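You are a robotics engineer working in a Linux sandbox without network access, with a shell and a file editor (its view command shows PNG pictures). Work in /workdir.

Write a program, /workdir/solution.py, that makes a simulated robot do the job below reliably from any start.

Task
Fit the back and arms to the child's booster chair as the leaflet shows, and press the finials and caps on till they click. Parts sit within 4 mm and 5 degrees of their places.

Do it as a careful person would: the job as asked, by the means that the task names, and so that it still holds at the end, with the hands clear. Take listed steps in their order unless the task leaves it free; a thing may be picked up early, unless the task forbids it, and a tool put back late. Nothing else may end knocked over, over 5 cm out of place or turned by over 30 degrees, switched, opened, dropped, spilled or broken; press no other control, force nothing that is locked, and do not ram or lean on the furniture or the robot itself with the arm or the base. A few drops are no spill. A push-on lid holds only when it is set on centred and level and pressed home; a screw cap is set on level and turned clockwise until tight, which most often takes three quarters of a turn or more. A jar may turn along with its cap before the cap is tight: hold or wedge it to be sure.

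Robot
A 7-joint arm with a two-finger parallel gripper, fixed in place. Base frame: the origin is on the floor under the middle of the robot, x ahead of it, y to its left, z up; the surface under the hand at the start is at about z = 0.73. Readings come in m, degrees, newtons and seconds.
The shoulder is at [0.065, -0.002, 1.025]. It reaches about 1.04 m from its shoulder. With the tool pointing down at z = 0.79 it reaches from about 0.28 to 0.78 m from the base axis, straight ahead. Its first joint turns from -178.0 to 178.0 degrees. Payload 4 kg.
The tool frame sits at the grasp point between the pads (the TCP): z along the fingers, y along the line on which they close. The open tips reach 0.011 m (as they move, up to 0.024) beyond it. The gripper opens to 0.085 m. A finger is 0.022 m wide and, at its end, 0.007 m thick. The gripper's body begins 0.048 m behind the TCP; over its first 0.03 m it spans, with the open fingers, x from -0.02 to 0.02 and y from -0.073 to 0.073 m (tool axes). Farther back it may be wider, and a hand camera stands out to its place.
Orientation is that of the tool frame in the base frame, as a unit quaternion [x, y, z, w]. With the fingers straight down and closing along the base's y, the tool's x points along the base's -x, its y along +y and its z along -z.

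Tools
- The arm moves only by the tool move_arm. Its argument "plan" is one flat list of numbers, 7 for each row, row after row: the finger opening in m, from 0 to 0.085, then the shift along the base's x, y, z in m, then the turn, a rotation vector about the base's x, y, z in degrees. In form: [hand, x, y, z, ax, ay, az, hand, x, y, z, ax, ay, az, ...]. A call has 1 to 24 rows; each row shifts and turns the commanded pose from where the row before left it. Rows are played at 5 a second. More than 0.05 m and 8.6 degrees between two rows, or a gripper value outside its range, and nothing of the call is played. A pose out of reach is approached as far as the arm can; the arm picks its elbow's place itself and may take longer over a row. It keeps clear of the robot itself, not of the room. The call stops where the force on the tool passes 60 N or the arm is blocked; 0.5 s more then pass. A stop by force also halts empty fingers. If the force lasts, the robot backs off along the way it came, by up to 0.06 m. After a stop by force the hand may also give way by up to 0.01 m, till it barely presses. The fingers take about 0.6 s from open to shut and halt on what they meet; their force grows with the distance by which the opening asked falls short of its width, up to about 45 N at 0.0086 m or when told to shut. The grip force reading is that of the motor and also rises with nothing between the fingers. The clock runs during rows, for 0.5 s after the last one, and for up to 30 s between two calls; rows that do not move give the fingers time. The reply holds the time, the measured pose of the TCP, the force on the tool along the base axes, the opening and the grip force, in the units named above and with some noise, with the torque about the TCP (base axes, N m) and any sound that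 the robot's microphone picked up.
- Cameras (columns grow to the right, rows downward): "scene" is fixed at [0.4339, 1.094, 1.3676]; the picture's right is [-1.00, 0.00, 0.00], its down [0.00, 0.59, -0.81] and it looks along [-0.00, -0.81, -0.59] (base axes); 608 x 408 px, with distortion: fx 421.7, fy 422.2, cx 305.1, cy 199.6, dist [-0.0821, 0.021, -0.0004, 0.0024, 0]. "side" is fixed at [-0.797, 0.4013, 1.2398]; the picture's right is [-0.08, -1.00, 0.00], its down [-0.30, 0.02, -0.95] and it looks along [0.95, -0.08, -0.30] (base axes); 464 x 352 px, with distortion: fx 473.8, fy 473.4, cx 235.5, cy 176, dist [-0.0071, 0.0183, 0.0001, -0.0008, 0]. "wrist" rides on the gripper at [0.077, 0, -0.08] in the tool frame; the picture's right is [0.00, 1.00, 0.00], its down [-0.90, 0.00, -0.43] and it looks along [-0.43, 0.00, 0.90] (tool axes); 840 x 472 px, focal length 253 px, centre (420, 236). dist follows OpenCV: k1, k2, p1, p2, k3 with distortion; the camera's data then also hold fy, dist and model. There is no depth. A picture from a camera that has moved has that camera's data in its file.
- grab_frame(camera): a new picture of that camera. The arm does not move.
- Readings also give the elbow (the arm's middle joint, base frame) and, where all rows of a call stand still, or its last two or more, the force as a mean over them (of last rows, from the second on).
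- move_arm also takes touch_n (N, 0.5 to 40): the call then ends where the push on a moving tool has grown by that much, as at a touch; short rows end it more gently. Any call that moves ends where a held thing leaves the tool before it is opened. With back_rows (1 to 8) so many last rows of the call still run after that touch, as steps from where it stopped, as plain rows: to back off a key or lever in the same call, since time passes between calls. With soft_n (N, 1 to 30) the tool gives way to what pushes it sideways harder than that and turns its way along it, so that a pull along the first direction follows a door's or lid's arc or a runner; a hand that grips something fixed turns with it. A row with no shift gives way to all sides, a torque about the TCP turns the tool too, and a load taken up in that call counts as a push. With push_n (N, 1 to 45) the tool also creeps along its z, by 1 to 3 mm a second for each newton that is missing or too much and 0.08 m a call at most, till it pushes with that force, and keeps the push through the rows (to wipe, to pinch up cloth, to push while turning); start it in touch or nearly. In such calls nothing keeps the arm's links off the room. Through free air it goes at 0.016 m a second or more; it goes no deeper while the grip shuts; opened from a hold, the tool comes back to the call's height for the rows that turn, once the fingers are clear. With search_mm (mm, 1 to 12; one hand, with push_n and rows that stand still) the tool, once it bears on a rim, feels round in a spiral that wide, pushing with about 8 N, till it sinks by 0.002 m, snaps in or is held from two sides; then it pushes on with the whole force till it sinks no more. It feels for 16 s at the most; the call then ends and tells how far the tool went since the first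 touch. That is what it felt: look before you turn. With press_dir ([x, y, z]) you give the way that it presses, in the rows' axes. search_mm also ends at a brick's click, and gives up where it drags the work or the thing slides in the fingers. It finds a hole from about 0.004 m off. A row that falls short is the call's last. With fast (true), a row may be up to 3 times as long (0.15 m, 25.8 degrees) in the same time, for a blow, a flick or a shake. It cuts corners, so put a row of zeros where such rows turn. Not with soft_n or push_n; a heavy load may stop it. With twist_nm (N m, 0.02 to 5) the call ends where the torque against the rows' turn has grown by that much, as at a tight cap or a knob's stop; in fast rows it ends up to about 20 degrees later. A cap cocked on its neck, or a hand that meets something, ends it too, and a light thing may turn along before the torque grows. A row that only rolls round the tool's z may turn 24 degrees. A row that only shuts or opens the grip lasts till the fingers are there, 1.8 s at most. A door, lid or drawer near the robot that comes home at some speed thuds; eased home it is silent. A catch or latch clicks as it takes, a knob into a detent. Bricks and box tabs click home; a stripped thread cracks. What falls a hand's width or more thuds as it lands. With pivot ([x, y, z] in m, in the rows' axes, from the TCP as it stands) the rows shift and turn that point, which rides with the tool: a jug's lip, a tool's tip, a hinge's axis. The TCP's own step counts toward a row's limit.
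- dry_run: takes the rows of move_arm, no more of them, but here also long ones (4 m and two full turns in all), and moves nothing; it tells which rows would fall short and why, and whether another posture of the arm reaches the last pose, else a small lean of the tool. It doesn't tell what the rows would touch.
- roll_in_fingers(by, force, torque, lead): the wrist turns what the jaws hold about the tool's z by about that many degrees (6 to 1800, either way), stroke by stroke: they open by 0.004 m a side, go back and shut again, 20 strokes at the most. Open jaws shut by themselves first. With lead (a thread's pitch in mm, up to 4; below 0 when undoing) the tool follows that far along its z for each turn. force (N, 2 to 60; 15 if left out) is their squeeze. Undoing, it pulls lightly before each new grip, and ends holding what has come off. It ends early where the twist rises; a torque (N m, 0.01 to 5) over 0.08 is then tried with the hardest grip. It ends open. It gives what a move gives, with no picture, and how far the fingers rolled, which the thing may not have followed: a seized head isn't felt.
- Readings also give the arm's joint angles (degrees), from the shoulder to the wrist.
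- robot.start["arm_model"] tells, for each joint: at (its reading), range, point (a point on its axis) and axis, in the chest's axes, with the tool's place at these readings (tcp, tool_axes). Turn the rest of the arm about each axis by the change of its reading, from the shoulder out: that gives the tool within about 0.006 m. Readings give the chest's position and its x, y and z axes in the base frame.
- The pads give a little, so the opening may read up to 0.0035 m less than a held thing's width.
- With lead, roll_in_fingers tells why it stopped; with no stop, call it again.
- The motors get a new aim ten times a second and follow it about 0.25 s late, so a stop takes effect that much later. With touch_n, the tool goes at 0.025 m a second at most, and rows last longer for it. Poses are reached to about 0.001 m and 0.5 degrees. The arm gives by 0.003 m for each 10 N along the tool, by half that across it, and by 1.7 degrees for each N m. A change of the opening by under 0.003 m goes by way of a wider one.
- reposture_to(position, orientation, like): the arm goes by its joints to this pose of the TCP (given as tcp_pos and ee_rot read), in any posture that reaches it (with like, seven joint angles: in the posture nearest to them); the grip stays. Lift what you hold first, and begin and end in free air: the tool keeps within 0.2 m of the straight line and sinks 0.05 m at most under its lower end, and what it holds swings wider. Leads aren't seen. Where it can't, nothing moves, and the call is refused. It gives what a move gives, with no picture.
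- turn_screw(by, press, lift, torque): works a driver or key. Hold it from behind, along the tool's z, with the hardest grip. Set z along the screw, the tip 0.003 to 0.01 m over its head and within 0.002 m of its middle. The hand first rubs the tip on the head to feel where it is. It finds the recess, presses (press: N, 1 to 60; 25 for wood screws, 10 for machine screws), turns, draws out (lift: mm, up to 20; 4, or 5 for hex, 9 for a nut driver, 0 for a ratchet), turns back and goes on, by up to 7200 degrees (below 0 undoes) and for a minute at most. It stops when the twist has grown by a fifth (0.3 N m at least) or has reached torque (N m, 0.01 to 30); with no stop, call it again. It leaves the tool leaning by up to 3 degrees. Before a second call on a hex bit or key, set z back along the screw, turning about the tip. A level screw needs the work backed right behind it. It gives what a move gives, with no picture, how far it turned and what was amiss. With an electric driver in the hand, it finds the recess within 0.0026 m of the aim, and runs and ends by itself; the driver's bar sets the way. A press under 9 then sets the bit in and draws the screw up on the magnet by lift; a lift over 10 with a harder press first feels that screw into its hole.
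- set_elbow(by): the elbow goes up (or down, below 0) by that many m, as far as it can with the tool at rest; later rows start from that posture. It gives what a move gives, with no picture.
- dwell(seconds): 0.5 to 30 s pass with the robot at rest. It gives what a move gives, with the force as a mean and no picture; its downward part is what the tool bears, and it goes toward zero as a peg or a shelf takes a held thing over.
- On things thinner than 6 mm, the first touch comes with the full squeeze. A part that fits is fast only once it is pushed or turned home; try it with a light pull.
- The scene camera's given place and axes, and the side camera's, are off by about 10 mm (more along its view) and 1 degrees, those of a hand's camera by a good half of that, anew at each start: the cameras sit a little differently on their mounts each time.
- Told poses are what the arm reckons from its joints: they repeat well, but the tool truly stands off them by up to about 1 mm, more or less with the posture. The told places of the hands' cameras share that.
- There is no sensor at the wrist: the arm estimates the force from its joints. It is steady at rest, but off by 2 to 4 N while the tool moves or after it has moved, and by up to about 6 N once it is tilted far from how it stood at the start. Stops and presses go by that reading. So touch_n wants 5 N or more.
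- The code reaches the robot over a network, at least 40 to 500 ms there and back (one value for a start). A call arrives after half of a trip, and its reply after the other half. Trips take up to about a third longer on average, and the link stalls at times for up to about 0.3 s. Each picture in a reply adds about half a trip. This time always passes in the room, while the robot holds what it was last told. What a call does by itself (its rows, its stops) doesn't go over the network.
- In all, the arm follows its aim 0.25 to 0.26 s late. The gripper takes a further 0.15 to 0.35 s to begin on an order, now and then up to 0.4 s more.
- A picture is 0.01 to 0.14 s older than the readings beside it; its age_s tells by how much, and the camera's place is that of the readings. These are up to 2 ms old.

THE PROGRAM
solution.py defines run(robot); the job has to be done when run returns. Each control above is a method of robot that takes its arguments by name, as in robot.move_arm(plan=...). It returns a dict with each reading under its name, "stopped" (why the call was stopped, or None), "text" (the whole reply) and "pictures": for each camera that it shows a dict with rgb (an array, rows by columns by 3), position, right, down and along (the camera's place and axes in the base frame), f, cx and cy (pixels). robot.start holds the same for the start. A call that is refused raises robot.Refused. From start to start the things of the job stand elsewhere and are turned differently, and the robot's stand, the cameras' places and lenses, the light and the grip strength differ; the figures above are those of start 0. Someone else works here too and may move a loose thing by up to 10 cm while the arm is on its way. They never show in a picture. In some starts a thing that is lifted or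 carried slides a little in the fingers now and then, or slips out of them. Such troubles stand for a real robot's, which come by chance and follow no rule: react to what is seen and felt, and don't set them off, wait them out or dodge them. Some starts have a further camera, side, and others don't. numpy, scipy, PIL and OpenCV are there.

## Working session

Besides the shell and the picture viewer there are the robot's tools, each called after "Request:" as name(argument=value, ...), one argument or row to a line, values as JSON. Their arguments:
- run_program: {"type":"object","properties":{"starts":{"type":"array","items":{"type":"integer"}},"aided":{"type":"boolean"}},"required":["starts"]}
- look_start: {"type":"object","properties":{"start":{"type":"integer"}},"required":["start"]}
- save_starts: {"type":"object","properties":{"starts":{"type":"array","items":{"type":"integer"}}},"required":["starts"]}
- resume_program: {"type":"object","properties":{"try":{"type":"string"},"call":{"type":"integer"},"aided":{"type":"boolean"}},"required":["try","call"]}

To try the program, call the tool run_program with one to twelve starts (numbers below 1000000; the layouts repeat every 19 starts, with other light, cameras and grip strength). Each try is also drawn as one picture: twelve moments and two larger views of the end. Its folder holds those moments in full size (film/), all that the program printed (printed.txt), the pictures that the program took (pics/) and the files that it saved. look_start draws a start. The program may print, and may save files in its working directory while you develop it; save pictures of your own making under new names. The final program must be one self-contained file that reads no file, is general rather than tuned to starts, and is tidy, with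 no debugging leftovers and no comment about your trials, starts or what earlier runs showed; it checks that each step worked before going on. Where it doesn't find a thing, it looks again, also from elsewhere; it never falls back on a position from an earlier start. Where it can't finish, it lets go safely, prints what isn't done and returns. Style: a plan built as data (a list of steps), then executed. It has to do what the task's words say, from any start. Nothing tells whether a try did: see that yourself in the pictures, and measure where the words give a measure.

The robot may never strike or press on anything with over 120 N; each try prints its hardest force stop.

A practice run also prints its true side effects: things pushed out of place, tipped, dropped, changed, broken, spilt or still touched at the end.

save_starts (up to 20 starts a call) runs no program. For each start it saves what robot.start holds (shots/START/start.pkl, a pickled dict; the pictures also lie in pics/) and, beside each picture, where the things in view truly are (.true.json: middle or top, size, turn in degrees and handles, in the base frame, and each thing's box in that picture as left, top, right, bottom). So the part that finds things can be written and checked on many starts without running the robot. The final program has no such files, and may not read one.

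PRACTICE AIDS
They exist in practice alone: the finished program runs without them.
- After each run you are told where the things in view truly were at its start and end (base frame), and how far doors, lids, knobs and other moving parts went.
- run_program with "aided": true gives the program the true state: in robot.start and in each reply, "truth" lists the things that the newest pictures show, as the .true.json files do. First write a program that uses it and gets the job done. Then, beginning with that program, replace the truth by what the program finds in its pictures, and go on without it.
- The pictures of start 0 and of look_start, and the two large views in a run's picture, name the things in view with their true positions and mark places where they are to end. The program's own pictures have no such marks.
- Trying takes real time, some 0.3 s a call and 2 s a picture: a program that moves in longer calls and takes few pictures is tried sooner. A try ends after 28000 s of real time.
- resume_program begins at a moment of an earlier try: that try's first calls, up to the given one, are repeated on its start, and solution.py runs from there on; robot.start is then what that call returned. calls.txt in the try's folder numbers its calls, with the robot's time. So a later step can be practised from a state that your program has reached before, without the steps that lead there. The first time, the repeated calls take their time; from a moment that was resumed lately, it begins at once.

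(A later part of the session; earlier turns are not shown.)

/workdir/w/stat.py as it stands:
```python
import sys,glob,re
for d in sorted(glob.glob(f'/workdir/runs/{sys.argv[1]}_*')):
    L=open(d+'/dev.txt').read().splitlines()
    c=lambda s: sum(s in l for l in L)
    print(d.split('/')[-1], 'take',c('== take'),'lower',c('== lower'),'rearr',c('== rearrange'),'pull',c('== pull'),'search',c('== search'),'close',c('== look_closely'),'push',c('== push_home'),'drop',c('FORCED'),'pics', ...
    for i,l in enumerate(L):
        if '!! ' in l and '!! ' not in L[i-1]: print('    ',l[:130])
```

Request:
run_program(
  starts=[114,121,124,128,132,123,127,129,131,115,116,118],
  aided=true,
)

```text
start 114: the program ran to its end; ended at 732 s after 409 calls; force stops 0; side effects: none; picture: runs/030_start114/film.png
truly, at the start (base frame, m): booster chair seat middle [0.449, 0.43, 0.759], turned -40.0 degrees; chair back post middle [0.659, 0.289, 0.844], turned -44.0 degrees; chair back post middle [0.624, 0.322, 0.844], turned -44.0 degrees; chair arm post middle [0.52, 0.145, 0.795], turned -44.0 degrees; chair arm post middle [0.485, 0.178, 0.795], turned -44.0 degrees; chair spindle middle [0.624, 0.253, 0.826], turned -44.0 degrees; chair spindle middle [0.59, 0.286, 0.826], turned -44.0 degrees; chair spindle middle [0.589, 0.217, 0.826], turned -44.0 degrees; chair spindle middle [0.555, 0.25, 0.826], turned -44.0 degrees; chair spindle middle [0.555, 0.181, 0.826], turned -44.0 degrees; chair armrest middle [0.374, 0.622, 0.736], turned -45.0 degrees; chair armrest middle [0.254, 0.598, 0.736], turned -35.0 degrees; red crest rail middle [0.716, 0.211, 0.747], turned -137.0 degrees; red chair finial middle [0.393, 0.157, 0.741], turned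 110.0 degrees; red chair finial middle [0.114, 0.45, 0.741], turned 40.0 degrees; dark armrest cap middle [0.254, 0.502, 0.738], turned 113.0 degrees
truly, at the end (base frame, m): booster chair seat middle [0.348, 0.307, 0.759], turned -40.0 degrees; chair back post middle [0.49, 0.308, 0.864], turned -39.0 degrees; chair back post middle [0.324, 0.447, 0.864], turned -9.0 degrees; chair arm post middle [0.228, 0.332, 0.815], turned 8.0 degrees; chair arm post middle [0.393, 0.194, 0.815], turned -23.0 degrees; chair spindle middle [0.38, 0.401, 0.846], turned 35.0 degrees; chair spindle middle [0.435, 0.355, 0.846], turned -85.0 degrees; chair spindle middle [0.352, 0.424, 0.846], turned -70.0 degrees; chair spindle middle [0.407, 0.378, 0.846], turned -26.0 degrees; chair spindle middle [0.462, 0.331, 0.846], turned 50.0 degrees; chair armrest middle [0.271, 0.384, 0.857], turned -40.0 degrees; chair armrest middle [0.437, 0.245, 0.857], turned -40.0 degrees; red crest rail middle [0.407, 0.378, 0.943], turned 140.0 degrees; red chair finial middle [0.324, 0.447, 0.971], turned 136.0 degrees; red chair finial middle [0.49, 0.308, 0.971], turned -14.0 degrees; dark armrest cap middle [0.393, 0.194, 0.872], turned 73.0 degrees
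finished 731.5

start 121: the program ran to its end; ended at 529 s after 338 calls; force stops 0; side effects: none; picture: runs/030_start121/film.png
truly, at the start (base frame, m): booster chair seat middle [0.711, 0.098, 0.759], turned -91.0 degrees; chair back post middle [0.785, -0.119, 0.844], turned -74.0 degrees; chair back post middle [0.771, -0.073, 0.844], turned -74.0 degrees; chair arm post middle [0.593, -0.175, 0.795], turned -74.0 degrees; chair arm post middle [0.579, -0.129, 0.795], turned -74.0 degrees; chair spindle middle [0.737, -0.133, 0.826], turned -74.0 degrees; chair spindle middle [0.723, -0.087, 0.826], turned -74.0 degrees; chair spindle middle [0.689, -0.147, 0.826], turned -74.0 degrees; chair spindle middle [0.675, -0.101, 0.826], turned -74.0 degrees; chair spindle middle [0.641, -0.161, 0.826], turned -74.0 degrees; chair armrest middle [0.777, 0.274, 0.736], turned -82.0 degrees; chair armrest middle [0.698, 0.355, 0.736], turned -83.0 degrees; red crest rail middle [0.649, -0.241, 0.747], turned -6.0 degrees; red chair finial middle [0.546, 0.075, 0.741], turned -172.0 degrees; red chair finial middle [0.513, 0.266, 0.741], turned -114.0 degrees; dark armrest cap middle [0.495, -0.042, 0.738], turned 122.0 degrees
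truly, at the end (base frame, m): booster chair seat middle [0.61, 0.099, 0.759], turned -91.0 degrees; chair back post middle [0.701, -0.01, 0.864], turned -60.0 degrees; chair back post middle [0.703, 0.206, 0.864], turned -45.0 degrees; chair arm post middle [0.553, 0.208, 0.815], turned -30.0 degrees; chair arm post middle [0.551, -0.008, 0.815], turned -60.0 degrees; chair spindle middle [0.701, 0.026, 0.846], turned -136.0 degrees; chair spindle middle [0.703, 0.17, 0.846], turned 0.0 degrees; chair spindle middle [0.702, 0.098, 0.846], turned -46.0 degrees; chair spindle middle [0.702, 0.062, 0.846], turned -1.0 degrees; chair spindle middle [0.702, 0.134, 0.846], turned -1.0 degrees; chair armrest middle [0.619, -0.009, 0.857], turned -91.0 degrees; chair armrest middle [0.621, 0.207, 0.857], turned -91.0 degrees; red crest rail middle [0.702, 0.098, 0.943], turned 89.0 degrees; red chair finial middle [0.703, 0.206, 0.971], turned -172.0 degrees; red chair finial middle [0.701, -0.009, 0.971], turned 80.0 degrees; dark armrest cap middle [0.553, 0.208, 0.872], turned 137.0 degrees
finished 529.2

start 124: the program ran to its end; ended at 523 s after 323 calls; force stops 0; side effects: none; picture: runs/030_start124/film.png
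truly, at the start (base frame, m): booster chair seat middle [0.404, 0.454, 0.759], turned -43.0 degrees; chair back post middle [0.601, 0.31, 0.844], turned -47.0 degrees; chair back post middle [0.568, 0.345, 0.844], turned -47.0 degrees; chair arm post middle [0.455, 0.173, 0.795], turned -47.0 degrees; chair arm post middle [0.422, 0.208, 0.795], turned -47.0 degrees; chair spindle middle [0.564, 0.276, 0.826], turned -47.0 degrees; chair spindle middle [0.531, 0.311, 0.826], turned -47.0 degrees; chair spindle middle [0.528, 0.241, 0.826], turned -47.0 degrees; chair spindle middle [0.495, 0.276, 0.826], turned -47.0 degrees; chair spindle middle [0.492, 0.207, 0.826], turned -47.0 degrees; chair armrest middle [0.325, 0.621, 0.736], turned -43.0 degrees; chair armrest middle [0.124, 0.577, 0.736], turned 111.0 degrees; red crest rail middle [0.596, 0.193, 0.747], turned -134.0 degrees; red chair finial middle [0.191, 0.388, 0.741], turned -158.0 degrees; red chair finial middle [0.437, 0.658, 0.741], turned -84.0 degrees; dark armrest cap middle [0.195, 0.496, 0.738], turned 85.0 degrees
truly, at the end (base frame, m): booster chair seat middle [0.404, 0.454, 0.759], turned -43.0 degrees; chair back post middle [0.546, 0.449, 0.864], turned -28.0 degrees; chair back post middle [0.387, 0.595, 0.864], turned -13.0 degrees; chair arm post middle [0.444, 0.338, 0.815], turned -28.0 degrees; chair arm post middle [0.285, 0.485, 0.815], turned -12.0 degrees; chair spindle middle [0.44, 0.546, 0.846], turned -73.0 degrees; chair spindle middle [0.466, 0.522, 0.846], turned -28.0 degrees; chair spindle middle [0.413, 0.571, 0.846], turned 47.0 degrees; chair spindle middle [0.493, 0.498, 0.846], turned 32.0 degrees; chair spindle middle [0.519, 0.473, 0.846], turned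 32.0 degrees; chair armrest middle [0.49, 0.388, 0.857], turned -43.0 degrees; chair armrest middle [0.331, 0.535, 0.857], turned -43.0 degrees; red crest rail middle [0.466, 0.522, 0.943], turned 137.0 degrees; red chair finial middle [0.546, 0.449, 0.971], turned -126.0 degrees; red chair finial middle [0.387, 0.595, 0.971], turned -80.0 degrees; dark armrest cap middle [0.444, 0.338, 0.872], turned 12.0 degrees
finished 522.5

start 128: the program ran to its end; ended at 834 s after 433 calls; force stops 0; side effects: none; picture: runs/030_start128/film.png
truly, at the start (base frame, m): booster chair seat middle [0.401, 0.404, 0.759], turned -44.0 degrees; chair back post middle [0.69, 0.325, 0.844], turned -54.0 degrees; chair back post middle [0.662, 0.364, 0.844], turned -54.0 degrees; chair arm post middle [0.528, 0.208, 0.795], turned -54.0 degrees; chair arm post middle [0.5, 0.247, 0.795], turned -54.0 degrees; chair spindle middle [0.65, 0.296, 0.826], turned -54.0 degrees; chair spindle middle [0.622, 0.335, 0.826], turned -54.0 degrees; chair spindle middle [0.609, 0.267, 0.826], turned -54.0 degrees; chair spindle middle [0.581, 0.306, 0.826], turned -54.0 degrees; chair spindle middle [0.569, 0.237, 0.826], turned -54.0 degrees; chair armrest middle [0.259, 0.576, 0.736], turned 134.0 degrees; chair armrest middle [0.438, 0.659, 0.736], turned -133.0 degrees; red crest rail middle [0.637, 0.171, 0.747], turned -134.0 degrees; red chair finial middle [0.42, 0.158, 0.741], turned 175.0 degrees; red chair finial middle [0.131, 0.439, 0.741], turned 173.0 degrees; dark armrest cap middle [0.485, 0.075, 0.738], turned -179.0 degrees
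truly, at the end (base frame, m): booster chair seat middle [0.401, 0.404, 0.759], turned -44.0 degrees; chair back post middle [0.543, 0.395, 0.864], turned -30.0 degrees; chair back post middle [0.388, 0.545, 0.864], turned -10.0 degrees; chair arm post middle [0.438, 0.287, 0.815], turned -45.0 degrees; chair arm post middle [0.283, 0.437, 0.815], turned -15.0 degrees; chair spindle middle [0.517, 0.42, 0.846], turned 29.0 degrees; chair spindle middle [0.414, 0.52, 0.846], turned -91.0 degrees; chair spindle middle [0.465, 0.47, 0.846], turned -33.0 degrees; chair spindle middle [0.491, 0.445, 0.846], turned -104.0 degrees; chair spindle middle [0.439, 0.495, 0.846], turned 35.0 degrees; chair armrest middle [0.331, 0.486, 0.857], turned -44.0 degrees; chair armrest middle [0.486, 0.335, 0.857], turned -44.0 degrees; red crest rail middle [0.465, 0.47, 0.942], turned -44.0 degrees; red chair finial middle [0.543, 0.395, 0.971], turned -71.0 degrees; red chair finial middle [0.388, 0.545, 0.971], turned 163.0 degrees; dark armrest cap middle [0.283, 0.437, 0.872], turned -133.0 degrees
Trying to fit the finial at 108 mm: the finial slid in the fingers.
Trying to fit the finial at 108 mm: there is no clear way.
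Trying to fit the finial at 108 mm: there is no clear way.
finished 833.4

start 132: the program ran to its end; ended at 719 s after 411 calls; force stops 0; side effects: none; picture: runs/030_start132/film.png
truly, at the start (base frame, m): booster chair seat middle [0.376, 0.498, 0.759], turned -44.0 degrees; chair back post middle [0.587, 0.385, 0.844], turned -49.0 degrees; chair back post middle [0.555, 0.421, 0.844], turned -49.0 degrees; chair arm post middle [0.437, 0.252, 0.795], turned -49.0 degrees; chair arm post middle [0.405, 0.288, 0.795], turned -49.0 degrees; chair spindle middle [0.55, 0.352, 0.826], turned -49.0 degrees; chair spindle middle [0.518, 0.388, 0.826], turned -49.0 degrees; chair spindle middle [0.512, 0.318, 0.826], turned -49.0 degrees; chair spindle middle [0.48, 0.354, 0.826], turned -49.0 degrees; chair spindle middle [0.475, 0.285, 0.826], turned -49.0 degrees; chair armrest middle [0.373, 0.739, 0.736], turned -144.0 degrees; chair armrest middle [0.195, 0.638, 0.736], turned 145.0 degrees; red crest rail middle [0.603, 0.278, 0.747], turned 43.0 degrees; red chair finial middle [0.19, 0.426, 0.741], turned -147.0 degrees; red chair finial middle [0.337, 0.279, 0.741], turned 161.0 degrees; dark armrest cap middle [0.394, 0.222, 0.738], turned 43.0 degrees
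truly, at the end (base frame, m): booster chair seat middle [0.359, 0.479, 0.759], turned -44.0 degrees; chair back post middle [0.501, 0.471, 0.864], turned -44.0 degrees; chair back post middle [0.345, 0.621, 0.864], turned -14.0 degrees; chair arm post middle [0.397, 0.363, 0.815], turned -29.0 degrees; chair arm post middle [0.241, 0.512, 0.815], turned -14.0 degrees; chair spindle middle [0.371, 0.595, 0.846], turned 32.0 degrees; chair spindle middle [0.475, 0.496, 0.846], turned 16.0 degrees; chair spindle middle [0.397, 0.571, 0.846], turned 158.0 degrees; chair spindle middle [0.449, 0.521, 0.846], turned 15.0 degrees; chair spindle middle [0.423, 0.546, 0.846], turned -29.0 degrees; chair armrest middle [0.444, 0.412, 0.857], turned -44.0 degrees; chair armrest middle [0.288, 0.561, 0.857], turned -44.0 degrees; red crest rail middle [0.423, 0.546, 0.943], turned 136.0 degrees; red chair finial middle [0.345, 0.621, 0.971], turned -100.0 degrees; red chair finial middle [0.501, 0.471, 0.971], turned -154.0 degrees; dark armrest cap middle [0.241, 0.512, 0.872], turned 89.0 degrees
Trying to fit the spindle at -36 mm: the spindle does not sit in its place.
finished 718.7

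start 123: the program ran to its end; ended at 580 s after 302 calls; force stops 0; side effects: none; picture: runs/030_start123/film.png
truly, at the start (base frame, m): booster chair seat middle [0.415, 0.397, 0.759], turned -43.0 degrees; chair back post middle [0.627, 0.268, 0.844], turned -45.0 degrees; chair back post middle [0.594, 0.302, 0.844], turned -45.0 degrees; chair arm post middle [0.485, 0.127, 0.795], turned -45.0 degrees; chair arm post middle [0.451, 0.162, 0.795], turned -45.0 degrees; chair spindle middle [0.592, 0.233, 0.826], turned -45.0 degrees; chair spindle middle [0.558, 0.267, 0.826], turned -45.0 degrees; chair spindle middle [0.556, 0.198, 0.826], turned -45.0 degrees; chair spindle middle [0.522, 0.232, 0.826], turned -45.0 degrees; chair spindle middle [0.521, 0.162, 0.826], turned -45.0 degrees; chair armrest middle [0.376, 0.621, 0.736], turned -54.0 degrees; chair armrest middle [0.238, 0.607, 0.736], turned -47.0 degrees; red crest rail middle [0.712, 0.219, 0.747], turned 41.0 degrees; red chair finial middle [0.122, 0.454, 0.741], turned 143.0 degrees; red chair finial middle [0.596, 0.463, 0.741], turned -124.0 degrees; dark armrest cap middle [0.211, 0.485, 0.738], turned 87.0 degrees
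truly, at the end (base frame, m): booster chair seat middle [0.415, 0.397, 0.759], turned -43.0 degrees; chair back post middle [0.557, 0.39, 0.864], turned -43.0 degrees; chair back post middle [0.4, 0.538, 0.864], turned -16.0 degrees; chair arm post middle [0.297, 0.429, 0.815], turned 1.0 degrees; chair arm post middle [0.455, 0.281, 0.815], turned -29.0 degrees; chair spindle middle [0.505, 0.439, 0.846], turned -73.0 degrees; chair spindle middle [0.426, 0.513, 0.846], turned -88.0 degrees; chair spindle middle [0.452, 0.489, 0.846], turned 47.0 degrees; chair spindle middle [0.478, 0.464, 0.846], turned -28.0 degrees; chair spindle middle [0.531, 0.415, 0.846], turned 47.0 degrees; chair armrest middle [0.501, 0.33, 0.857], turned -43.0 degrees; chair armrest middle [0.343, 0.478, 0.857], turned -44.0 degrees; red crest rail middle [0.478, 0.464, 0.943], turned 137.0 degrees; red chair finial middle [0.4, 0.538, 0.971], turned 132.0 degrees; red chair finial middle [0.557, 0.39, 0.971], turned 163.0 degrees; dark armrest cap middle [0.297, 0.429, 0.872], turned 72.0 degrees
finished 579.0

start 127: the program ran to its end; ended at 562 s after 343 calls; force stops 0; side effects: none; picture: runs/030_start127/film.png
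truly, at the start (base frame, m): booster chair seat middle [0.535, 0.451, 0.759], turned 47.0 degrees; chair back post middle [0.637, 0.234, 0.844], turned -48.0 degrees; chair back post middle [0.605, 0.27, 0.844], turned -48.0 degrees; chair arm post middle [0.488, 0.1, 0.795], turned -48.0 degrees; chair arm post middle [0.456, 0.136, 0.795], turned -48.0 degrees; chair spindle middle [0.599, 0.2, 0.826], turned -48.0 degrees; chair spindle middle [0.567, 0.236, 0.826], turned -48.0 degrees; chair spindle middle [0.562, 0.167, 0.826], turned -48.0 degrees; chair spindle middle [0.53, 0.203, 0.826], turned -48.0 degrees; chair spindle middle [0.525, 0.134, 0.826], turned -48.0 degrees; chair armrest middle [0.465, 0.631, 0.736], turned 136.0 degrees; chair armrest middle [0.389, 0.668, 0.736], turned -36.0 degrees; red crest rail middle [0.753, 0.187, 0.747], turned 52.0 degrees; red chair finial middle [0.594, 0.079, 0.741], turned 140.0 degrees; red chair finial middle [0.327, 0.329, 0.741], turned -106.0 degrees; dark armrest cap middle [0.647, 0.326, 0.738], turned 67.0 degrees
truly, at the end (base frame, m): booster chair seat middle [0.455, 0.369, 0.759], turned 46.0 degrees; chair back post middle [0.463, 0.511, 0.864], turned -29.0 degrees; chair back post middle [0.314, 0.354, 0.864], turned -13.0 degrees; chair arm post middle [0.423, 0.251, 0.815], turned -28.0 degrees; chair arm post middle [0.572, 0.407, 0.815], turned -28.0 degrees; chair spindle middle [0.438, 0.485, 0.846], turned -14.0 degrees; chair spindle middle [0.389, 0.433, 0.846], turned -28.0 degrees; chair spindle middle [0.339, 0.38, 0.846], turned 17.0 degrees; chair spindle middle [0.364, 0.407, 0.846], turned 1.0 degrees; chair spindle middle [0.413, 0.459, 0.846], turned 1.0 degrees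; chair armrest middle [0.523, 0.455, 0.857], turned 46.0 degrees; chair armrest middle [0.374, 0.298, 0.857], turned 47.0 degrees; red crest rail middle [0.389, 0.433, 0.943], turned 46.0 degrees; red chair finial middle [0.463, 0.511, 0.971], turned -174.0 degrees; red chair finial middle [0.314, 0.354, 0.971], turned -88.0 degrees; dark armrest cap middle [0.572, 0.407, 0.872], turned 84.0 degrees
finished 561.4

start 129: the program ran to its end; ended at 709 s after 376 calls; force stops 0; side effects: none; picture: runs/030_start129/film.png
truly, at the start (base frame, m): booster chair seat middle [0.462, 0.543, 0.759], turned -139.0 degrees; chair back post middle [0.642, 0.373, 0.844], turned -47.0 degrees; chair back post middle [0.61, 0.408, 0.844], turned -47.0 degrees; chair arm post middle [0.495, 0.237, 0.795], turned -47.0 degrees; chair arm post middle [0.463, 0.273, 0.795], turned -47.0 degrees; chair spindle middle [0.606, 0.339, 0.826], turned -47.0 degrees; chair spindle middle [0.573, 0.374, 0.826], turned -47.0 degrees; chair spindle middle [0.569, 0.305, 0.826], turned -47.0 degrees; chair spindle middle [0.536, 0.34, 0.826], turned -47.0 degrees; chair spindle middle [0.532, 0.271, 0.826], turned -47.0 degrees; chair armrest middle [0.406, 0.773, 0.736], turned -45.0 degrees; chair armrest middle [0.237, 0.639, 0.736], turned 133.0 degrees; red crest rail middle [0.644, 0.238, 0.747], turned 47.0 degrees; red chair finial middle [0.275, 0.589, 0.741], turned -86.0 degrees; red chair finial middle [0.357, 0.396, 0.741], turned 96.0 degrees; dark armrest cap middle [0.375, 0.268, 0.738], turned -69.0 degrees
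truly, at the end (base frame, m): booster chair seat middle [0.382, 0.524, 0.759], turned -118.0 degrees; chair back post middle [0.412, 0.386, 0.864], turned -17.0 degrees; chair back post middle [0.514, 0.579, 0.864], turned -54.0 degrees; chair arm post middle [0.28, 0.456, 0.815], turned 29.0 degrees; chair arm post middle [0.381, 0.647, 0.815], turned 6.0 degrees; chair spindle middle [0.606, 0.339, 0.826], turned -47.0 degrees; chair spindle middle [0.573, 0.374, 0.826], turned -47.0 degrees; chair spindle middle [0.569, 0.305, 0.826], turned -47.0 degrees; chair spindle middle [0.536, 0.34, 0.826], turned -47.0 degrees; chair spindle middle [0.533, 0.27, 0.826], turned -47.0 degrees; chair armrest middle [0.18, 0.645, 0.736], turned -70.0 degrees; chair armrest middle [0.525, 0.659, 0.845], turned 172.0 degrees; red crest rail middle [0.644, 0.238, 0.747], turned 47.0 degrees; red chair finial middle [0.188, 0.548, 0.741], turned -82.0 degrees; red chair finial middle [0.176, 0.517, 0.741], turned 113.0 degrees; dark armrest cap middle [0.375, 0.268, 0.738], turned -69.0 degrees
Trying to fit the armrest at -108 mm: the armrest does not go into its place.
Trying to fit the armrest at -108 mm: the armrest does not go into its place.
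Trying to fit the armrest at -108 mm: the part slipped out of the fingers.
Trying to fit the armrest at -108 mm: there is no way to bring the armrest to its place.
GAVE UP at step 7 708.5

start 131: the program ran to its end; ended at 570 s after 352 calls; force stops 0; side effects: none; picture: runs/030_start131/film.png
truly, at the start (base frame, m): booster chair seat middle [0.687, 0.089, 0.759], turned -171.0 degrees; chair back post middle [0.716, -0.145, 0.844], turned -89.0 degrees; chair back post middle [0.715, -0.097, 0.844], turned -89.0 degrees; chair arm post middle [0.516, -0.149, 0.795], turned -89.0 degrees; chair arm post middle [0.515, -0.101, 0.795], turned -89.0 degrees; chair spindle middle [0.666, -0.146, 0.826], turned -89.0 degrees; chair spindle middle [0.665, -0.098, 0.826], turned -89.0 degrees; chair spindle middle [0.616, -0.147, 0.826], turned -89.0 degrees; chair spindle middle [0.615, -0.099, 0.826], turned -89.0 degrees; chair spindle middle [0.566, -0.148, 0.826], turned -89.0 degrees; chair armrest middle [0.62, 0.267, 0.736], turned -96.0 degrees; chair armrest middle [0.717, 0.348, 0.736], turned 80.0 degrees; red crest rail middle [0.582, -0.227, 0.747], turned 2.0 degrees; red chair finial middle [0.557, 0.388, 0.741], turned -176.0 degrees; red chair finial middle [0.469, 0.067, 0.741], turned 132.0 degrees; dark armrest cap middle [0.392, 0.105, 0.738], turned -171.0 degrees
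truly, at the end (base frame, m): booster chair seat middle [0.598, 0.072, 0.759], turned -170.0 degrees; chair back post middle [0.508, -0.037, 0.864], turned -80.0 degrees; chair back post middle [0.721, 0.001, 0.864], turned -83.0 degrees; chair arm post middle [0.482, 0.111, 0.815], turned -64.0 degrees; chair arm post middle [0.694, 0.149, 0.815], turned -49.0 degrees; chair spindle middle [0.579, -0.025, 0.846], turned -95.0 degrees; chair spindle middle [0.65, -0.012, 0.846], turned -80.0 degrees; chair spindle middle [0.685, -0.006, 0.846], turned -80.0 degrees; chair spindle middle [0.614, -0.018, 0.846], turned -80.0 degrees; chair spindle middle [0.543, -0.031, 0.846], turned -95.0 degrees; chair armrest middle [0.706, 0.081, 0.857], turned -170.0 degrees; chair armrest middle [0.494, 0.044, 0.857], turned -170.0 degrees; red crest rail middle [0.614, -0.018, 0.943], turned 10.0 degrees; red chair finial middle [0.721, 0.001, 0.971], turned 135.0 degrees; red chair finial middle [0.508, -0.037, 0.971], turned 110.0 degrees; dark armrest cap middle [0.482, 0.111, 0.872], turned 170.0 degrees
finished 569.5

start 115: the program ran to its end; ended at 704 s after 371 calls; force stops 0; side effects: none; picture: runs/030_start115/film.png
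truly, at the start (base frame, m): booster chair seat middle [0.391, 0.461, 0.759], turned -136.0 degrees; chair back post middle [0.549, 0.321, 0.844], turned -37.0 degrees; chair back post middle [0.51, 0.35, 0.844], turned -37.0 degrees; chair arm post middle [0.429, 0.161, 0.795], turned -37.0 degrees; chair arm post middle [0.39, 0.19, 0.795], turned -37.0 degrees; chair spindle middle [0.519, 0.281, 0.826], turned -37.0 degrees; chair spindle middle [0.48, 0.31, 0.826], turned -37.0 degrees; chair spindle middle [0.489, 0.241, 0.826], turned -37.0 degrees; chair spindle middle [0.45, 0.27, 0.826], turned -37.0 degrees; chair spindle middle [0.459, 0.201, 0.826], turned -37.0 degrees; chair armrest middle [0.305, 0.717, 0.736], turned -48.0 degrees; chair armrest middle [0.142, 0.62, 0.736], turned 33.0 degrees; red crest rail middle [0.586, 0.223, 0.747], turned 46.0 degrees; red chair finial middle [0.265, 0.283, 0.741], turned -27.0 degrees; red chair finial middle [0.196, 0.418, 0.741], turned 69.0 degrees; dark armrest cap middle [0.25, 0.331, 0.738], turned -41.0 degrees
truly, at the end (base frame, m): booster chair seat middle [0.391, 0.461, 0.759], turned -136.0 degrees; chair back post middle [0.378, 0.319, 0.864], turned -31.0 degrees; chair back post middle [0.533, 0.469, 0.864], turned 29.0 degrees; chair arm post middle [0.429, 0.577, 0.815], turned 104.0 degrees; chair arm post middle [0.273, 0.427, 0.815], turned 0.0 degrees; chair spindle middle [0.519, 0.281, 0.826], turned -37.0 degrees; chair spindle middle [0.48, 0.31, 0.826], turned -37.0 degrees; chair spindle middle [0.489, 0.241, 0.826], turned -37.0 degrees; chair spindle middle [0.45, 0.27, 0.826], turned -37.0 degrees; chair spindle middle [0.459, 0.201, 0.826], turned -37.0 degrees;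 chair armrest middle [0.305, 0.717, 0.736], turned -48.0 degrees; chair armrest middle [0.15, 0.573, 0.736], turned -99.0 degrees; red crest rail middle [0.586, 0.223, 0.747], turned 46.0 degrees; red chair finial middle [0.265, 0.283, 0.741], turned -27.0 degrees; red chair finial middle [0.196, 0.418, 0.741], turned 69.0 degrees; dark armrest cap middle [0.25, 0.331, 0.738], turned -41.0 degrees
Trying to fit the armrest at -108 mm: there is no way to bring the armrest to its place.
Trying to fit the armrest at -108 mm: there is no way to bring the armrest to its place.
Trying to fit the armrest at -108 mm: there is no way to bring the armrest to its place.
Trying to fit the armrest at -108 mm: there is no way to bring the armrest to its place.
GAVE UP at step 7 703.6

start 116: the program ran to its end; ended at 570 s after 371 calls; force stops 0; side effects: none; picture: runs/030_start116/film.png
truly, at the start (base frame, m): booster chair seat middle [0.34, 0.482, 0.759], turned -45.0 degrees; chair back post middle [0.574, 0.41, 0.844], turned -44.0 degrees; chair back post middle [0.54, 0.443, 0.844], turned -44.0 degrees; chair arm post middle [0.435, 0.266, 0.795], turned -44.0 degrees; chair arm post middle [0.401, 0.3, 0.795], turned -44.0 degrees; chair spindle middle [0.539, 0.374, 0.826], turned -44.0 degrees; chair spindle middle [0.505, 0.407, 0.826], turned -44.0 degrees; chair spindle middle [0.505, 0.338, 0.826], turned -44.0 degrees; chair spindle middle [0.47, 0.371, 0.826], turned -44.0 degrees; chair spindle middle [0.47, 0.302, 0.826], turned -44.0 degrees; chair armrest middle [0.325, 0.713, 0.736], turned -52.0 degrees; chair armrest middle [0.255, 0.757, 0.736], turned -47.0 degrees; red crest rail middle [0.596, 0.294, 0.747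], turned 59.0 degrees; red chair finial middle [0.192, 0.58, 0.741], turned 86.0 degrees; red chair finial middle [0.277, 0.279, 0.741], turned -107.0 degrees; dark armrest cap middle [0.434, 0.638, 0.738], turned -125.0 degrees
truly, at the end (base frame, m): booster chair seat middle [0.34, 0.481, 0.759], turned -45.0 degrees; chair back post middle [0.482, 0.47, 0.864], turned -34.0 degrees; chair back post middle [0.329, 0.623, 0.864], turned -16.0 degrees; chair arm post middle [0.375, 0.364, 0.815], turned -32.0 degrees; chair arm post middle [0.223, 0.517, 0.815], turned -16.0 degrees; chair spindle middle [0.456, 0.495, 0.846], turned 29.0 degrees; chair spindle middle [0.354, 0.597, 0.846], turned 30.0 degrees; chair spindle middle [0.38, 0.572, 0.846], turned 30.0 degrees; chair spindle middle [0.431, 0.521, 0.846], turned 15.0 degrees; chair spindle middle [0.405, 0.546, 0.846], turned -15.0 degrees; chair armrest middle [0.271, 0.565, 0.857], turned -45.0 degrees; chair armrest middle [0.423, 0.412, 0.857], turned -45.0 degrees; red crest rail middle [0.405, 0.546, 0.943], turned 135.0 degrees; red chair finial middle [0.482, 0.47, 0.971], turned 146.0 degrees; red chair finial middle [0.329, 0.623, 0.971], turned -5.0 degrees; dark armrest cap middle [0.375, 0.364, 0.872], turned -169.0 degrees
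Trying to fit the cap at -108 mm: the cap is not between the fingers.
finished 570.4

start 118: the program ran to its end; ended at 625 s after 349 calls; force stops 0; side effects: none; picture: runs/030_start118/film.png
truly, at the start (base frame, m): booster chair seat middle [0.411, 0.411, 0.759], turned -45.0 degrees; chair back post middle [0.652, 0.309, 0.844], turned -47.0 degrees; chair back post middle [0.62, 0.345, 0.844], turned -47.0 degrees; chair arm post middle [0.505, 0.174, 0.795], turned -47.0 degrees; chair arm post middle [0.473, 0.209, 0.795], turned -47.0 degrees; chair spindle middle [0.616, 0.275, 0.826], turned -47.0 degrees; chair spindle middle [0.583, 0.311, 0.826], turned -47.0 degrees; chair spindle middle [0.579, 0.241, 0.826], turned -47.0 degrees; chair spindle middle [0.546, 0.277, 0.826], turned -47.0 degrees; chair spindle middle [0.542, 0.208, 0.826], turned -47.0 degrees; chair armrest middle [0.565, 0.491, 0.736], turned -134.0 degrees; chair armrest middle [0.355, 0.65, 0.736], turned -75.0 degrees; red crest rail middle [0.667, 0.235, 0.747], turned 39.0 degrees; red chair finial middle [0.234, 0.36, 0.741], turned 40.0 degrees; red chair finial middle [0.285, 0.526, 0.741], turned -48.0 degrees; dark armrest cap middle [0.263, 0.304, 0.738], turned 91.0 degrees
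truly, at the end (base frame, m): booster chair seat middle [0.369, 0.369, 0.759], turned -45.0 degrees; chair back post middle [0.511, 0.357, 0.864], turned -30.0 degrees; chair back post middle [0.358, 0.51, 0.864], turned -15.0 degrees; chair arm post middle [0.404, 0.251, 0.815], turned -46.0 degrees; chair arm post middle [0.251, 0.404, 0.815], turned -14.0 degrees; chair spindle middle [0.408, 0.459, 0.846], turned 30.0 degrees; chair spindle middle [0.46, 0.408, 0.846], turned 30.0 degrees; chair spindle middle [0.383, 0.484, 0.846], turned -90.0 degrees; chair spindle middle [0.434, 0.433, 0.846], turned -30.0 degrees; chair spindle middle [0.485, 0.383, 0.846], turned 30.0 degrees; chair armrest middle [0.452, 0.299, 0.857], turned -45.0 degrees; chair armrest middle [0.3, 0.452, 0.857], turned -45.0 degrees; red crest rail middle [0.434, 0.434, 0.943], turned 135.0 degrees; red chair finial middle [0.358, 0.51, 0.971], turned 40.0 degrees; red chair finial middle [0.511, 0.358, 0.971], turned -34.0 degrees; dark armrest cap middle [0.251, 0.404, 0.872], turned 95.0 degrees
finished 624.7
```

```bash
cd /workdir; python3 w/stat.py 030; grep -n "==\|!!" runs/030_start115/dev.txt | sed -n '1,200p' | cut -c1-150 | tail -70
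```

```text
030_start114 take 18 lower 16 rearr 6 pull 4 search 4 close 0 push 0 drop 0 pics 134 | [409 731.5]
030_start115 take 28 lower 4 rearr 24 pull 0 search 3 close 0 push 0 drop 0 pics 65 | [371 703.6]
     [142 260.6] !!  fit there is no way to bring the armrest to its place
     [216 398.6] !!  fit there is no way to bring the armrest to its place
     [290 542.8] !!  fit there is no way to bring the armrest to its place
     [369 701.2] !!  fit there is no way to bring the armrest to its place
030_start116 take 17 lower 16 rearr 0 pull 0 search 1 close 1 push 0 drop 0 pics 130 | [371 570.4]
     [307 473.7] !!  take the cap is not between the fingers
030_start118 take 19 lower 16 rearr 4 pull 1 search 1 close 0 push 0 drop 0 pics 108 | [349 624.7]
030_start121 take 18 lower 16 rearr 2 pull 1 search 1 close 0 push 0 drop 0 pics 106 | [338 529.2]
030_start123 take 16 lower 16 rearr 0 pull 0 search 0 close 0 push 0 drop 0 pics 99 | [302 579.0]
030_start124 take 18 lower 16 rearr 4 pull 0 search 0 close 0 push 0 drop 0 pics 101 | [323 522.5]
030_start127 take 18 lower 16 rearr 2 pull 1 search 1 close 0 push 0 drop 0 pics 108 | [343 561.4]
030_start128 take 20 lower 16 rearr 2 pull 1 search 4 close 3 push 1 drop 0 pics 143 | [433 833.4]
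     [282 548.7] !!  take the finial slid in the fingers
     [308 595.5] !!  take there is no clear way
     [336 652.4] !!  take there is no clear way
030_start129 take 14 lower 6 rearr 8 pull 1 search 4 close 2 push 0 drop 0 pics 129 | [376 708.5]
     [177 316.1] !!  lower the armrest does not go into its place
     [262 448.4] !!  lower the armrest does not go into its place
     [264 451.2] !!  search the part slipped out of the fingers
     [374 705.8] !!  fit there is no way to bring the armrest to its place
030_start131 take 18 lower 16 rearr 2 pull 1 search 1 close 0 push 0 drop 0 pics 113 | [352 569.5]
030_start132 take 20 lower 17 rearr 3 pull 1 search 2 close 1 push 0 drop 0 pics 131 | [411 718.7]
     [219 393.9] !!  verify the spindle does not sit in its place
317:[185 336.5] == rearrange (state 71) armrest 
318:[185 336.5] == take (state 72) cost 39.7 armrest 0 None
325:[191 351.5] == set_down (state 73) cost 39.7 armrest 0 None
329:[194 361.8] == let_go (state 74)  None
332:[196 364.0] == rearrange (state 75) armrest 
333:[196 364.0] == take (state 76) cost 40.3 armrest 0 None
340:[202 376.4] == set_down (state 77) cost 40.3 armrest 0 None
343:[204 379.6] == let_go (state 78)  None
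346:[206 381.7] == rearrange (state 79) armrest 
347:[206 381.7] == take (state 80) cost 40.0 armrest 0 None
354:[212 392.6] == set_down (state 81) cost 40.0 armrest 0 None
357:[214 396.4] == let_go (state 82)  None
360:[216 398.6] !!  fit there is no way to bring the armrest to its place
361:[216 398.6] == recover (state 83)
364:[218 401.1] == search (state 84)
376:[228 414.2] == fit (state 85) armrest 
377:[228 414.2] == rearrange (state 86) armrest 
378:[228 414.2] == take (state 87) cost 38.6 armrest 0 None
385:[234 431.0] == set_down (state 88) cost 38.6 armrest 0 None
389:[237 435.9] == let_go (state 89)  None
392:[239 438.7] == rearrange (state 90) armrest 
393:[239 438.7] == take (state 91) cost 38.1 armrest 0 None
400:[245 452.9] == set_down (state 92) cost 38.1 armrest 0 None
403:[247 460.8] == let_go (state 93)  None
406:[249 463.0] == rearrange (state 94) armrest 
407:[249 463.0] == take (state 95) cost 38.2 armrest 0 None
414:[255 473.4] == set_down (state 96) cost 38.2 armrest 0 None
417:[257 476.9] == let_go (state 97)  None
420:[259 479.1] == rearrange (state 98) armrest 
421:[259 479.1] == take (state 99) cost 38.5 armrest 0 None
428:[265 493.6] == set_down (state 100) cost 38.5 armrest 0 None
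432:[268 498.8] == let_go (state 101)  None
435:[270 501.4] == rearrange (state 102) armrest 
436:[270 501.4] == take (state 103) cost 37.8 armrest 0 None
443:[276 511.9] == set_down (state 104) cost 37.8 armrest 0 None
446:[278 519.5] == let_go (state 105)  None
449:[280 522.1] == rearrange (state 106) armrest 
450:[280 522.1] == take (state 107) cost 38.1 armrest 0 None
457:[286 532.1] == set_down (state 108) cost 38.1 armrest 0 None
460:[288 540.5] == let_go (state 109)  None
463:[290 542.8] !!  fit there is no way to bring the armrest to its place
464:[290 542.8] == recover (state 110)
467:[292 545.1] == search (state 111)
479:[302 559.5] == fit (state 112) armrest 
480:[302 559.5] == rearrange (state 113) armrest 
481:[302 559.5] == take (state 114) cost 36.8 armrest 0 None
488:[308 572.8] == set_down (state 115) cost 36.8 armrest 0 None
491:[310 576.1] == let_go (state 116)  None
494:[312 578.7] == rearrange (state 117) armrest 
495:[312 578.7] == take (state 118) cost 36.2 armrest 0 None
502:[318 593.2] == set_down (state 119) cost 36.2 armrest 0 None
507:[322 604.9] == let_go (state 120)  None
510:[324 607.1] == rearrange (state 121) armrest 
511:[324 607.1] == take (state 122) cost 36.6 armrest 0 None
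519:[331 623.8] == set_down (state 123) cost 36.6 armrest 0 None
524:[335 635.5] == let_go (state 124)  None
527:[337 638.3] == rearrange (state 125) armrest 
528:[337 638.3] == take (state 126) cost 36.6 armrest 0 None
535:[343 652.6] == set_down (state 127) cost 36.6 armrest 0 None
538:[345 656.4] == let_go (state 128)  None
541:[347 659.0] == rearrange (state 129) armrest 
542:[347 659.0] == take (state 130) cost 37.4 armrest 0 None
549:[353 670.0] == set_down (state 131) cost 37.4 armrest 0 None
552:[355 674.2] == let_go (state 132)  None
555:[357 676.4] == rearrange (state 133) armrest 
556:[357 676.4] == take (state 134) cost 36.7 armrest 0 None
563:[363 687.3] == set_down (state 135) cost 36.7 armrest 0 None
568:[367 699.0] == let_go (state 136)  None
571:[369 701.2] !!  fit there is no way to bring the armrest to its place
572:[369 701.2] == give_up (state 137)
```

```bash
cd /workdir; grep -n "==\|!!" runs/030_start129/dev.txt | cut -c1-150 | head -90; cat w/maps.py
```

```text
1:[  0   0.0] == survey (state 0)
27:[ 15  28.1] == draw_seat_near (state 1)
28:[ 15  28.1] == rearrange (state 2) finial  
29:[ 15  28.1] == take (state 3) cost 1.7 finial 0 None
36:[ 21  53.4] == set_down (state 4) cost 1.7 finial 0 None
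39:[ 23  57.7] == let_go (state 5)  None
42:[ 25  60.6] == pull (state 6) cost 2.3 seat None None
51:[ 33  79.1] == search (state 7)
63:[ 43  93.6] == lay_out (state 8)
64:[ 43  93.6] == fit (state 9) back post 
65:[ 43  93.6] == take (state 10) cost 1.7 back post 0 None
73:[ 49 110.6] == set_down (state 11) cost 1.7 back post 0 seat
75:[ 50 112.9] == lower (state 12) seat 
90:[ 55 119.9] == press (state 13) seat  0
92:[ 56 122.1] == let_go (state 14)  seat
95:[ 58 125.6] == verify (state 15) back post
99:[ 59 125.6] == fit (state 16) back post 
100:[ 59 125.6] == take (state 17) cost 1.7 back post 0 None
108:[ 65 137.0] == set_down (state 18) cost 1.7 back post 0 seat
110:[ 66 140.2] == lower (state 19) seat 
125:[ 71 147.6] == press (state 20) seat  0
127:[ 72 150.0] == let_go (state 21)  seat
130:[ 74 152.9] == verify (state 22) back post
134:[ 75 152.9] == fit (state 23) arm post 
135:[ 75 152.9] == take (state 24) cost 0.6 arm post 0 None
143:[ 81 162.6] == set_down (state 25) cost 0.6 arm post 0 seat
145:[ 82 165.7] == lower (state 26) seat 
160:[ 87 172.7] == press (state 27) seat  0
162:[ 88 174.9] == let_go (state 28)  seat
165:[ 90 177.8] == verify (state 29) arm post
169:[ 91 177.8] == fit (state 30) arm post 
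170:[ 91 177.8] == take (state 31) cost 0.2 arm post 0 None
178:[ 97 188.4] == set_down (state 32) cost 0.2 arm post 0 seat
180:[ 98 191.5] == lower (state 33) seat 
195:[103 199.1] == press (state 34) seat  0
197:[104 201.8] == let_go (state 35)  seat
200:[106 204.6] == verify (state 36) arm post
204:[107 204.6] == fit (state 37) armrest 
205:[107 204.6] == take (state 38) cost 4.7 armrest 0 None
212:[113 216.2] == set_down (state 39) cost 4.7 armrest 0 seat
214:[114 220.2] == lower (state 40) seat 
371:[177 316.1] !!  lower the armrest does not go into its place
372:[177 316.1] !!  set_down the armrest does not go into its place
373:[177 316.1] !!  fit the armrest does not go into its place
374:[177 316.1] == recover (state 41)
376:[178 317.7] == search (state 42)
388:[188 332.1] == fit (state 43) armrest 
389:[188 332.1] == rearrange (state 44) armrest 
390:[188 332.1] == take (state 45) cost 9.6 armrest 0 None
391:[188 332.1] == set_down (state 46) cost 9.6 armrest 0 None
394:[190 341.4] == let_go (state 47)  None
397:[192 343.9] == take (state 48) cost 6.7 armrest 0 None
404:[198 352.8] == set_down (state 49) cost 6.7 armrest 0 seat
406:[199 358.4] == lower (state 50) seat 
563:[262 448.4] !!  lower the armrest does not go into its place
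564:[262 448.4] !!  set_down the armrest does not go into its place
565:[262 448.4] !!  fit the armrest does not go into its place
566:[262 448.4] == recover (state 51)
568:[263 449.4] == search (state 52)
570:[264 451.2] !!  search the part slipped out of the fingers
571:[264 451.2] !!  recover the part slipped out of the fingers
572:[264 451.2] == recover (state 53)
575:[266 454.2] == search (state 54)
592:[278 470.7] == look_closely (state 55) armrest
615:[295 506.2] == look_closely (state 56) armrest
637:[311 547.6] == fit (state 57) armrest 
638:[311 547.6] == rearrange (state 58) armrest 
639:[311 547.6] == take (state 59) cost 40.8 armrest 0 None
646:[317 574.2] == set_down (state 60) cost 40.8 armrest 0 None
649:[319 580.6] == let_go (state 61)  None
652:[321 583.5] == rearrange (state 62) armrest 
653:[321 583.5] == take (state 63) cost 37.8 armrest 0 None
661:[328 602.6] == set_down (state 64) cost 37.8 armrest 0 None
666:[332 617.0] == let_go (state 65)  None
669:[334 619.8] == rearrange (state 66) armrest 
670:[334 619.8] == take (state 67) cost 35.2 armrest 0 None
677:[340 635.7] == set_down (state 68) cost 35.2 armrest 0 None
680:[342 639.2] == let_go (state 69)  None
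683:[344 642.6] == rearrange (state 70) armrest 
684:[344 642.6] == take (state 71) cost 36.7 armrest 0 None
691:[350 658.3] == set_down (state 72) cost 36.7 armrest 0 None
694:[352 661.8] == let_go (state 73)  None
697:[354 665.0] == rearrange (state 74) armrest 
698:[354 665.0] == take (state 75) cost 36.0 armrest 0 None
705:[360 680.7] == set_down (state 76) cost 36.0 armrest 0 None
708:[362 684.2] == let_go (state 77)  None
711:[364 687.1] == rearrange (state 78) armrest 
712:[364 687.1] == take (state 79) cost 36.8 armrest 0 None
719:[370 699.4] == set_down (state 80) cost 36.8 armrest 0 None
722:[372 702.8] == let_go (state 81)  None
from lib import *
def wmap(W,K,S=420,extra=(),title=''):
    out=K.outward(W.seat.pose.p); F=Pose.flat(at_height(K.shoulder,0),out)
    g=np.stack(np.meshgrid(np.linspace(.55,-.55,S),np.linspace(1.0,.2,int(S*.8/1.1))),-1)[...,::-1]
    P=F(np.dstack([g,np.full(g.shape[:2],TABLE)]))
    im=np.full(g.shape[:2]+(3,),(150,200,235),np.uint8)
    G=W.ground
    if G:
        im[G.chart.read(G.edge,P)<0]=(230,230,230); im[G.chart.read(G.wall,P)<0]=(120,120,120); im[G.chart.read(G.clutter,P)<0]=(40,80,120)
    px=lambda p:(lambda q:(int((.55-q[1])/1.1*S),int((1.0-q[0])/1.1*S)))(F.local(p))
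    col={'seat':(110,170,210),'rack':(110,150,140),'crest rail':(40,40,200),'finial':(0,0,255),'cap':(30,30,60),'armrest':(0,200,255)}
    for t in list(W.things)+list(extra):
        z=t.balls[:,2]; Q=P.copy(); m=np.zeros(g.shape[:2],bool)
        for h in np.linspace(z.min(),z.max(),4): Q[...,2]=h; m|=t.distance(Q)<0.001
        im[m]=(0,160,0) if t in extra else col.get(t.kind.name,(255,255,255))
        if t.kind is ARMREST: cv2.circle(im,px(t.pose([.082,0,0])),2,(0,0,0),-1)
        if t.kind is SEAT:
            for i in range(-3,4): cv2.circle(im,px(t.pose([.036*i,.092,0])),2,(0,0,0),-1)
    for r in (.4,.645,.727): cv2.circle(im,px(K.shoulder),int(r/1.1*S),(255,0,0),1)
    cv2.putText(im,title,(4,16),0,.55,(0,0,0),2)
    return im
if __name__=='__main__':
    ims=[wmap(*world_of(s),title=str(s)) for s in SV]
    cv2.imwrite('/workdir/w/o.png',np.vstack([np.hstack(ims[i:i+4]) for i in (0,4,8)]))
```

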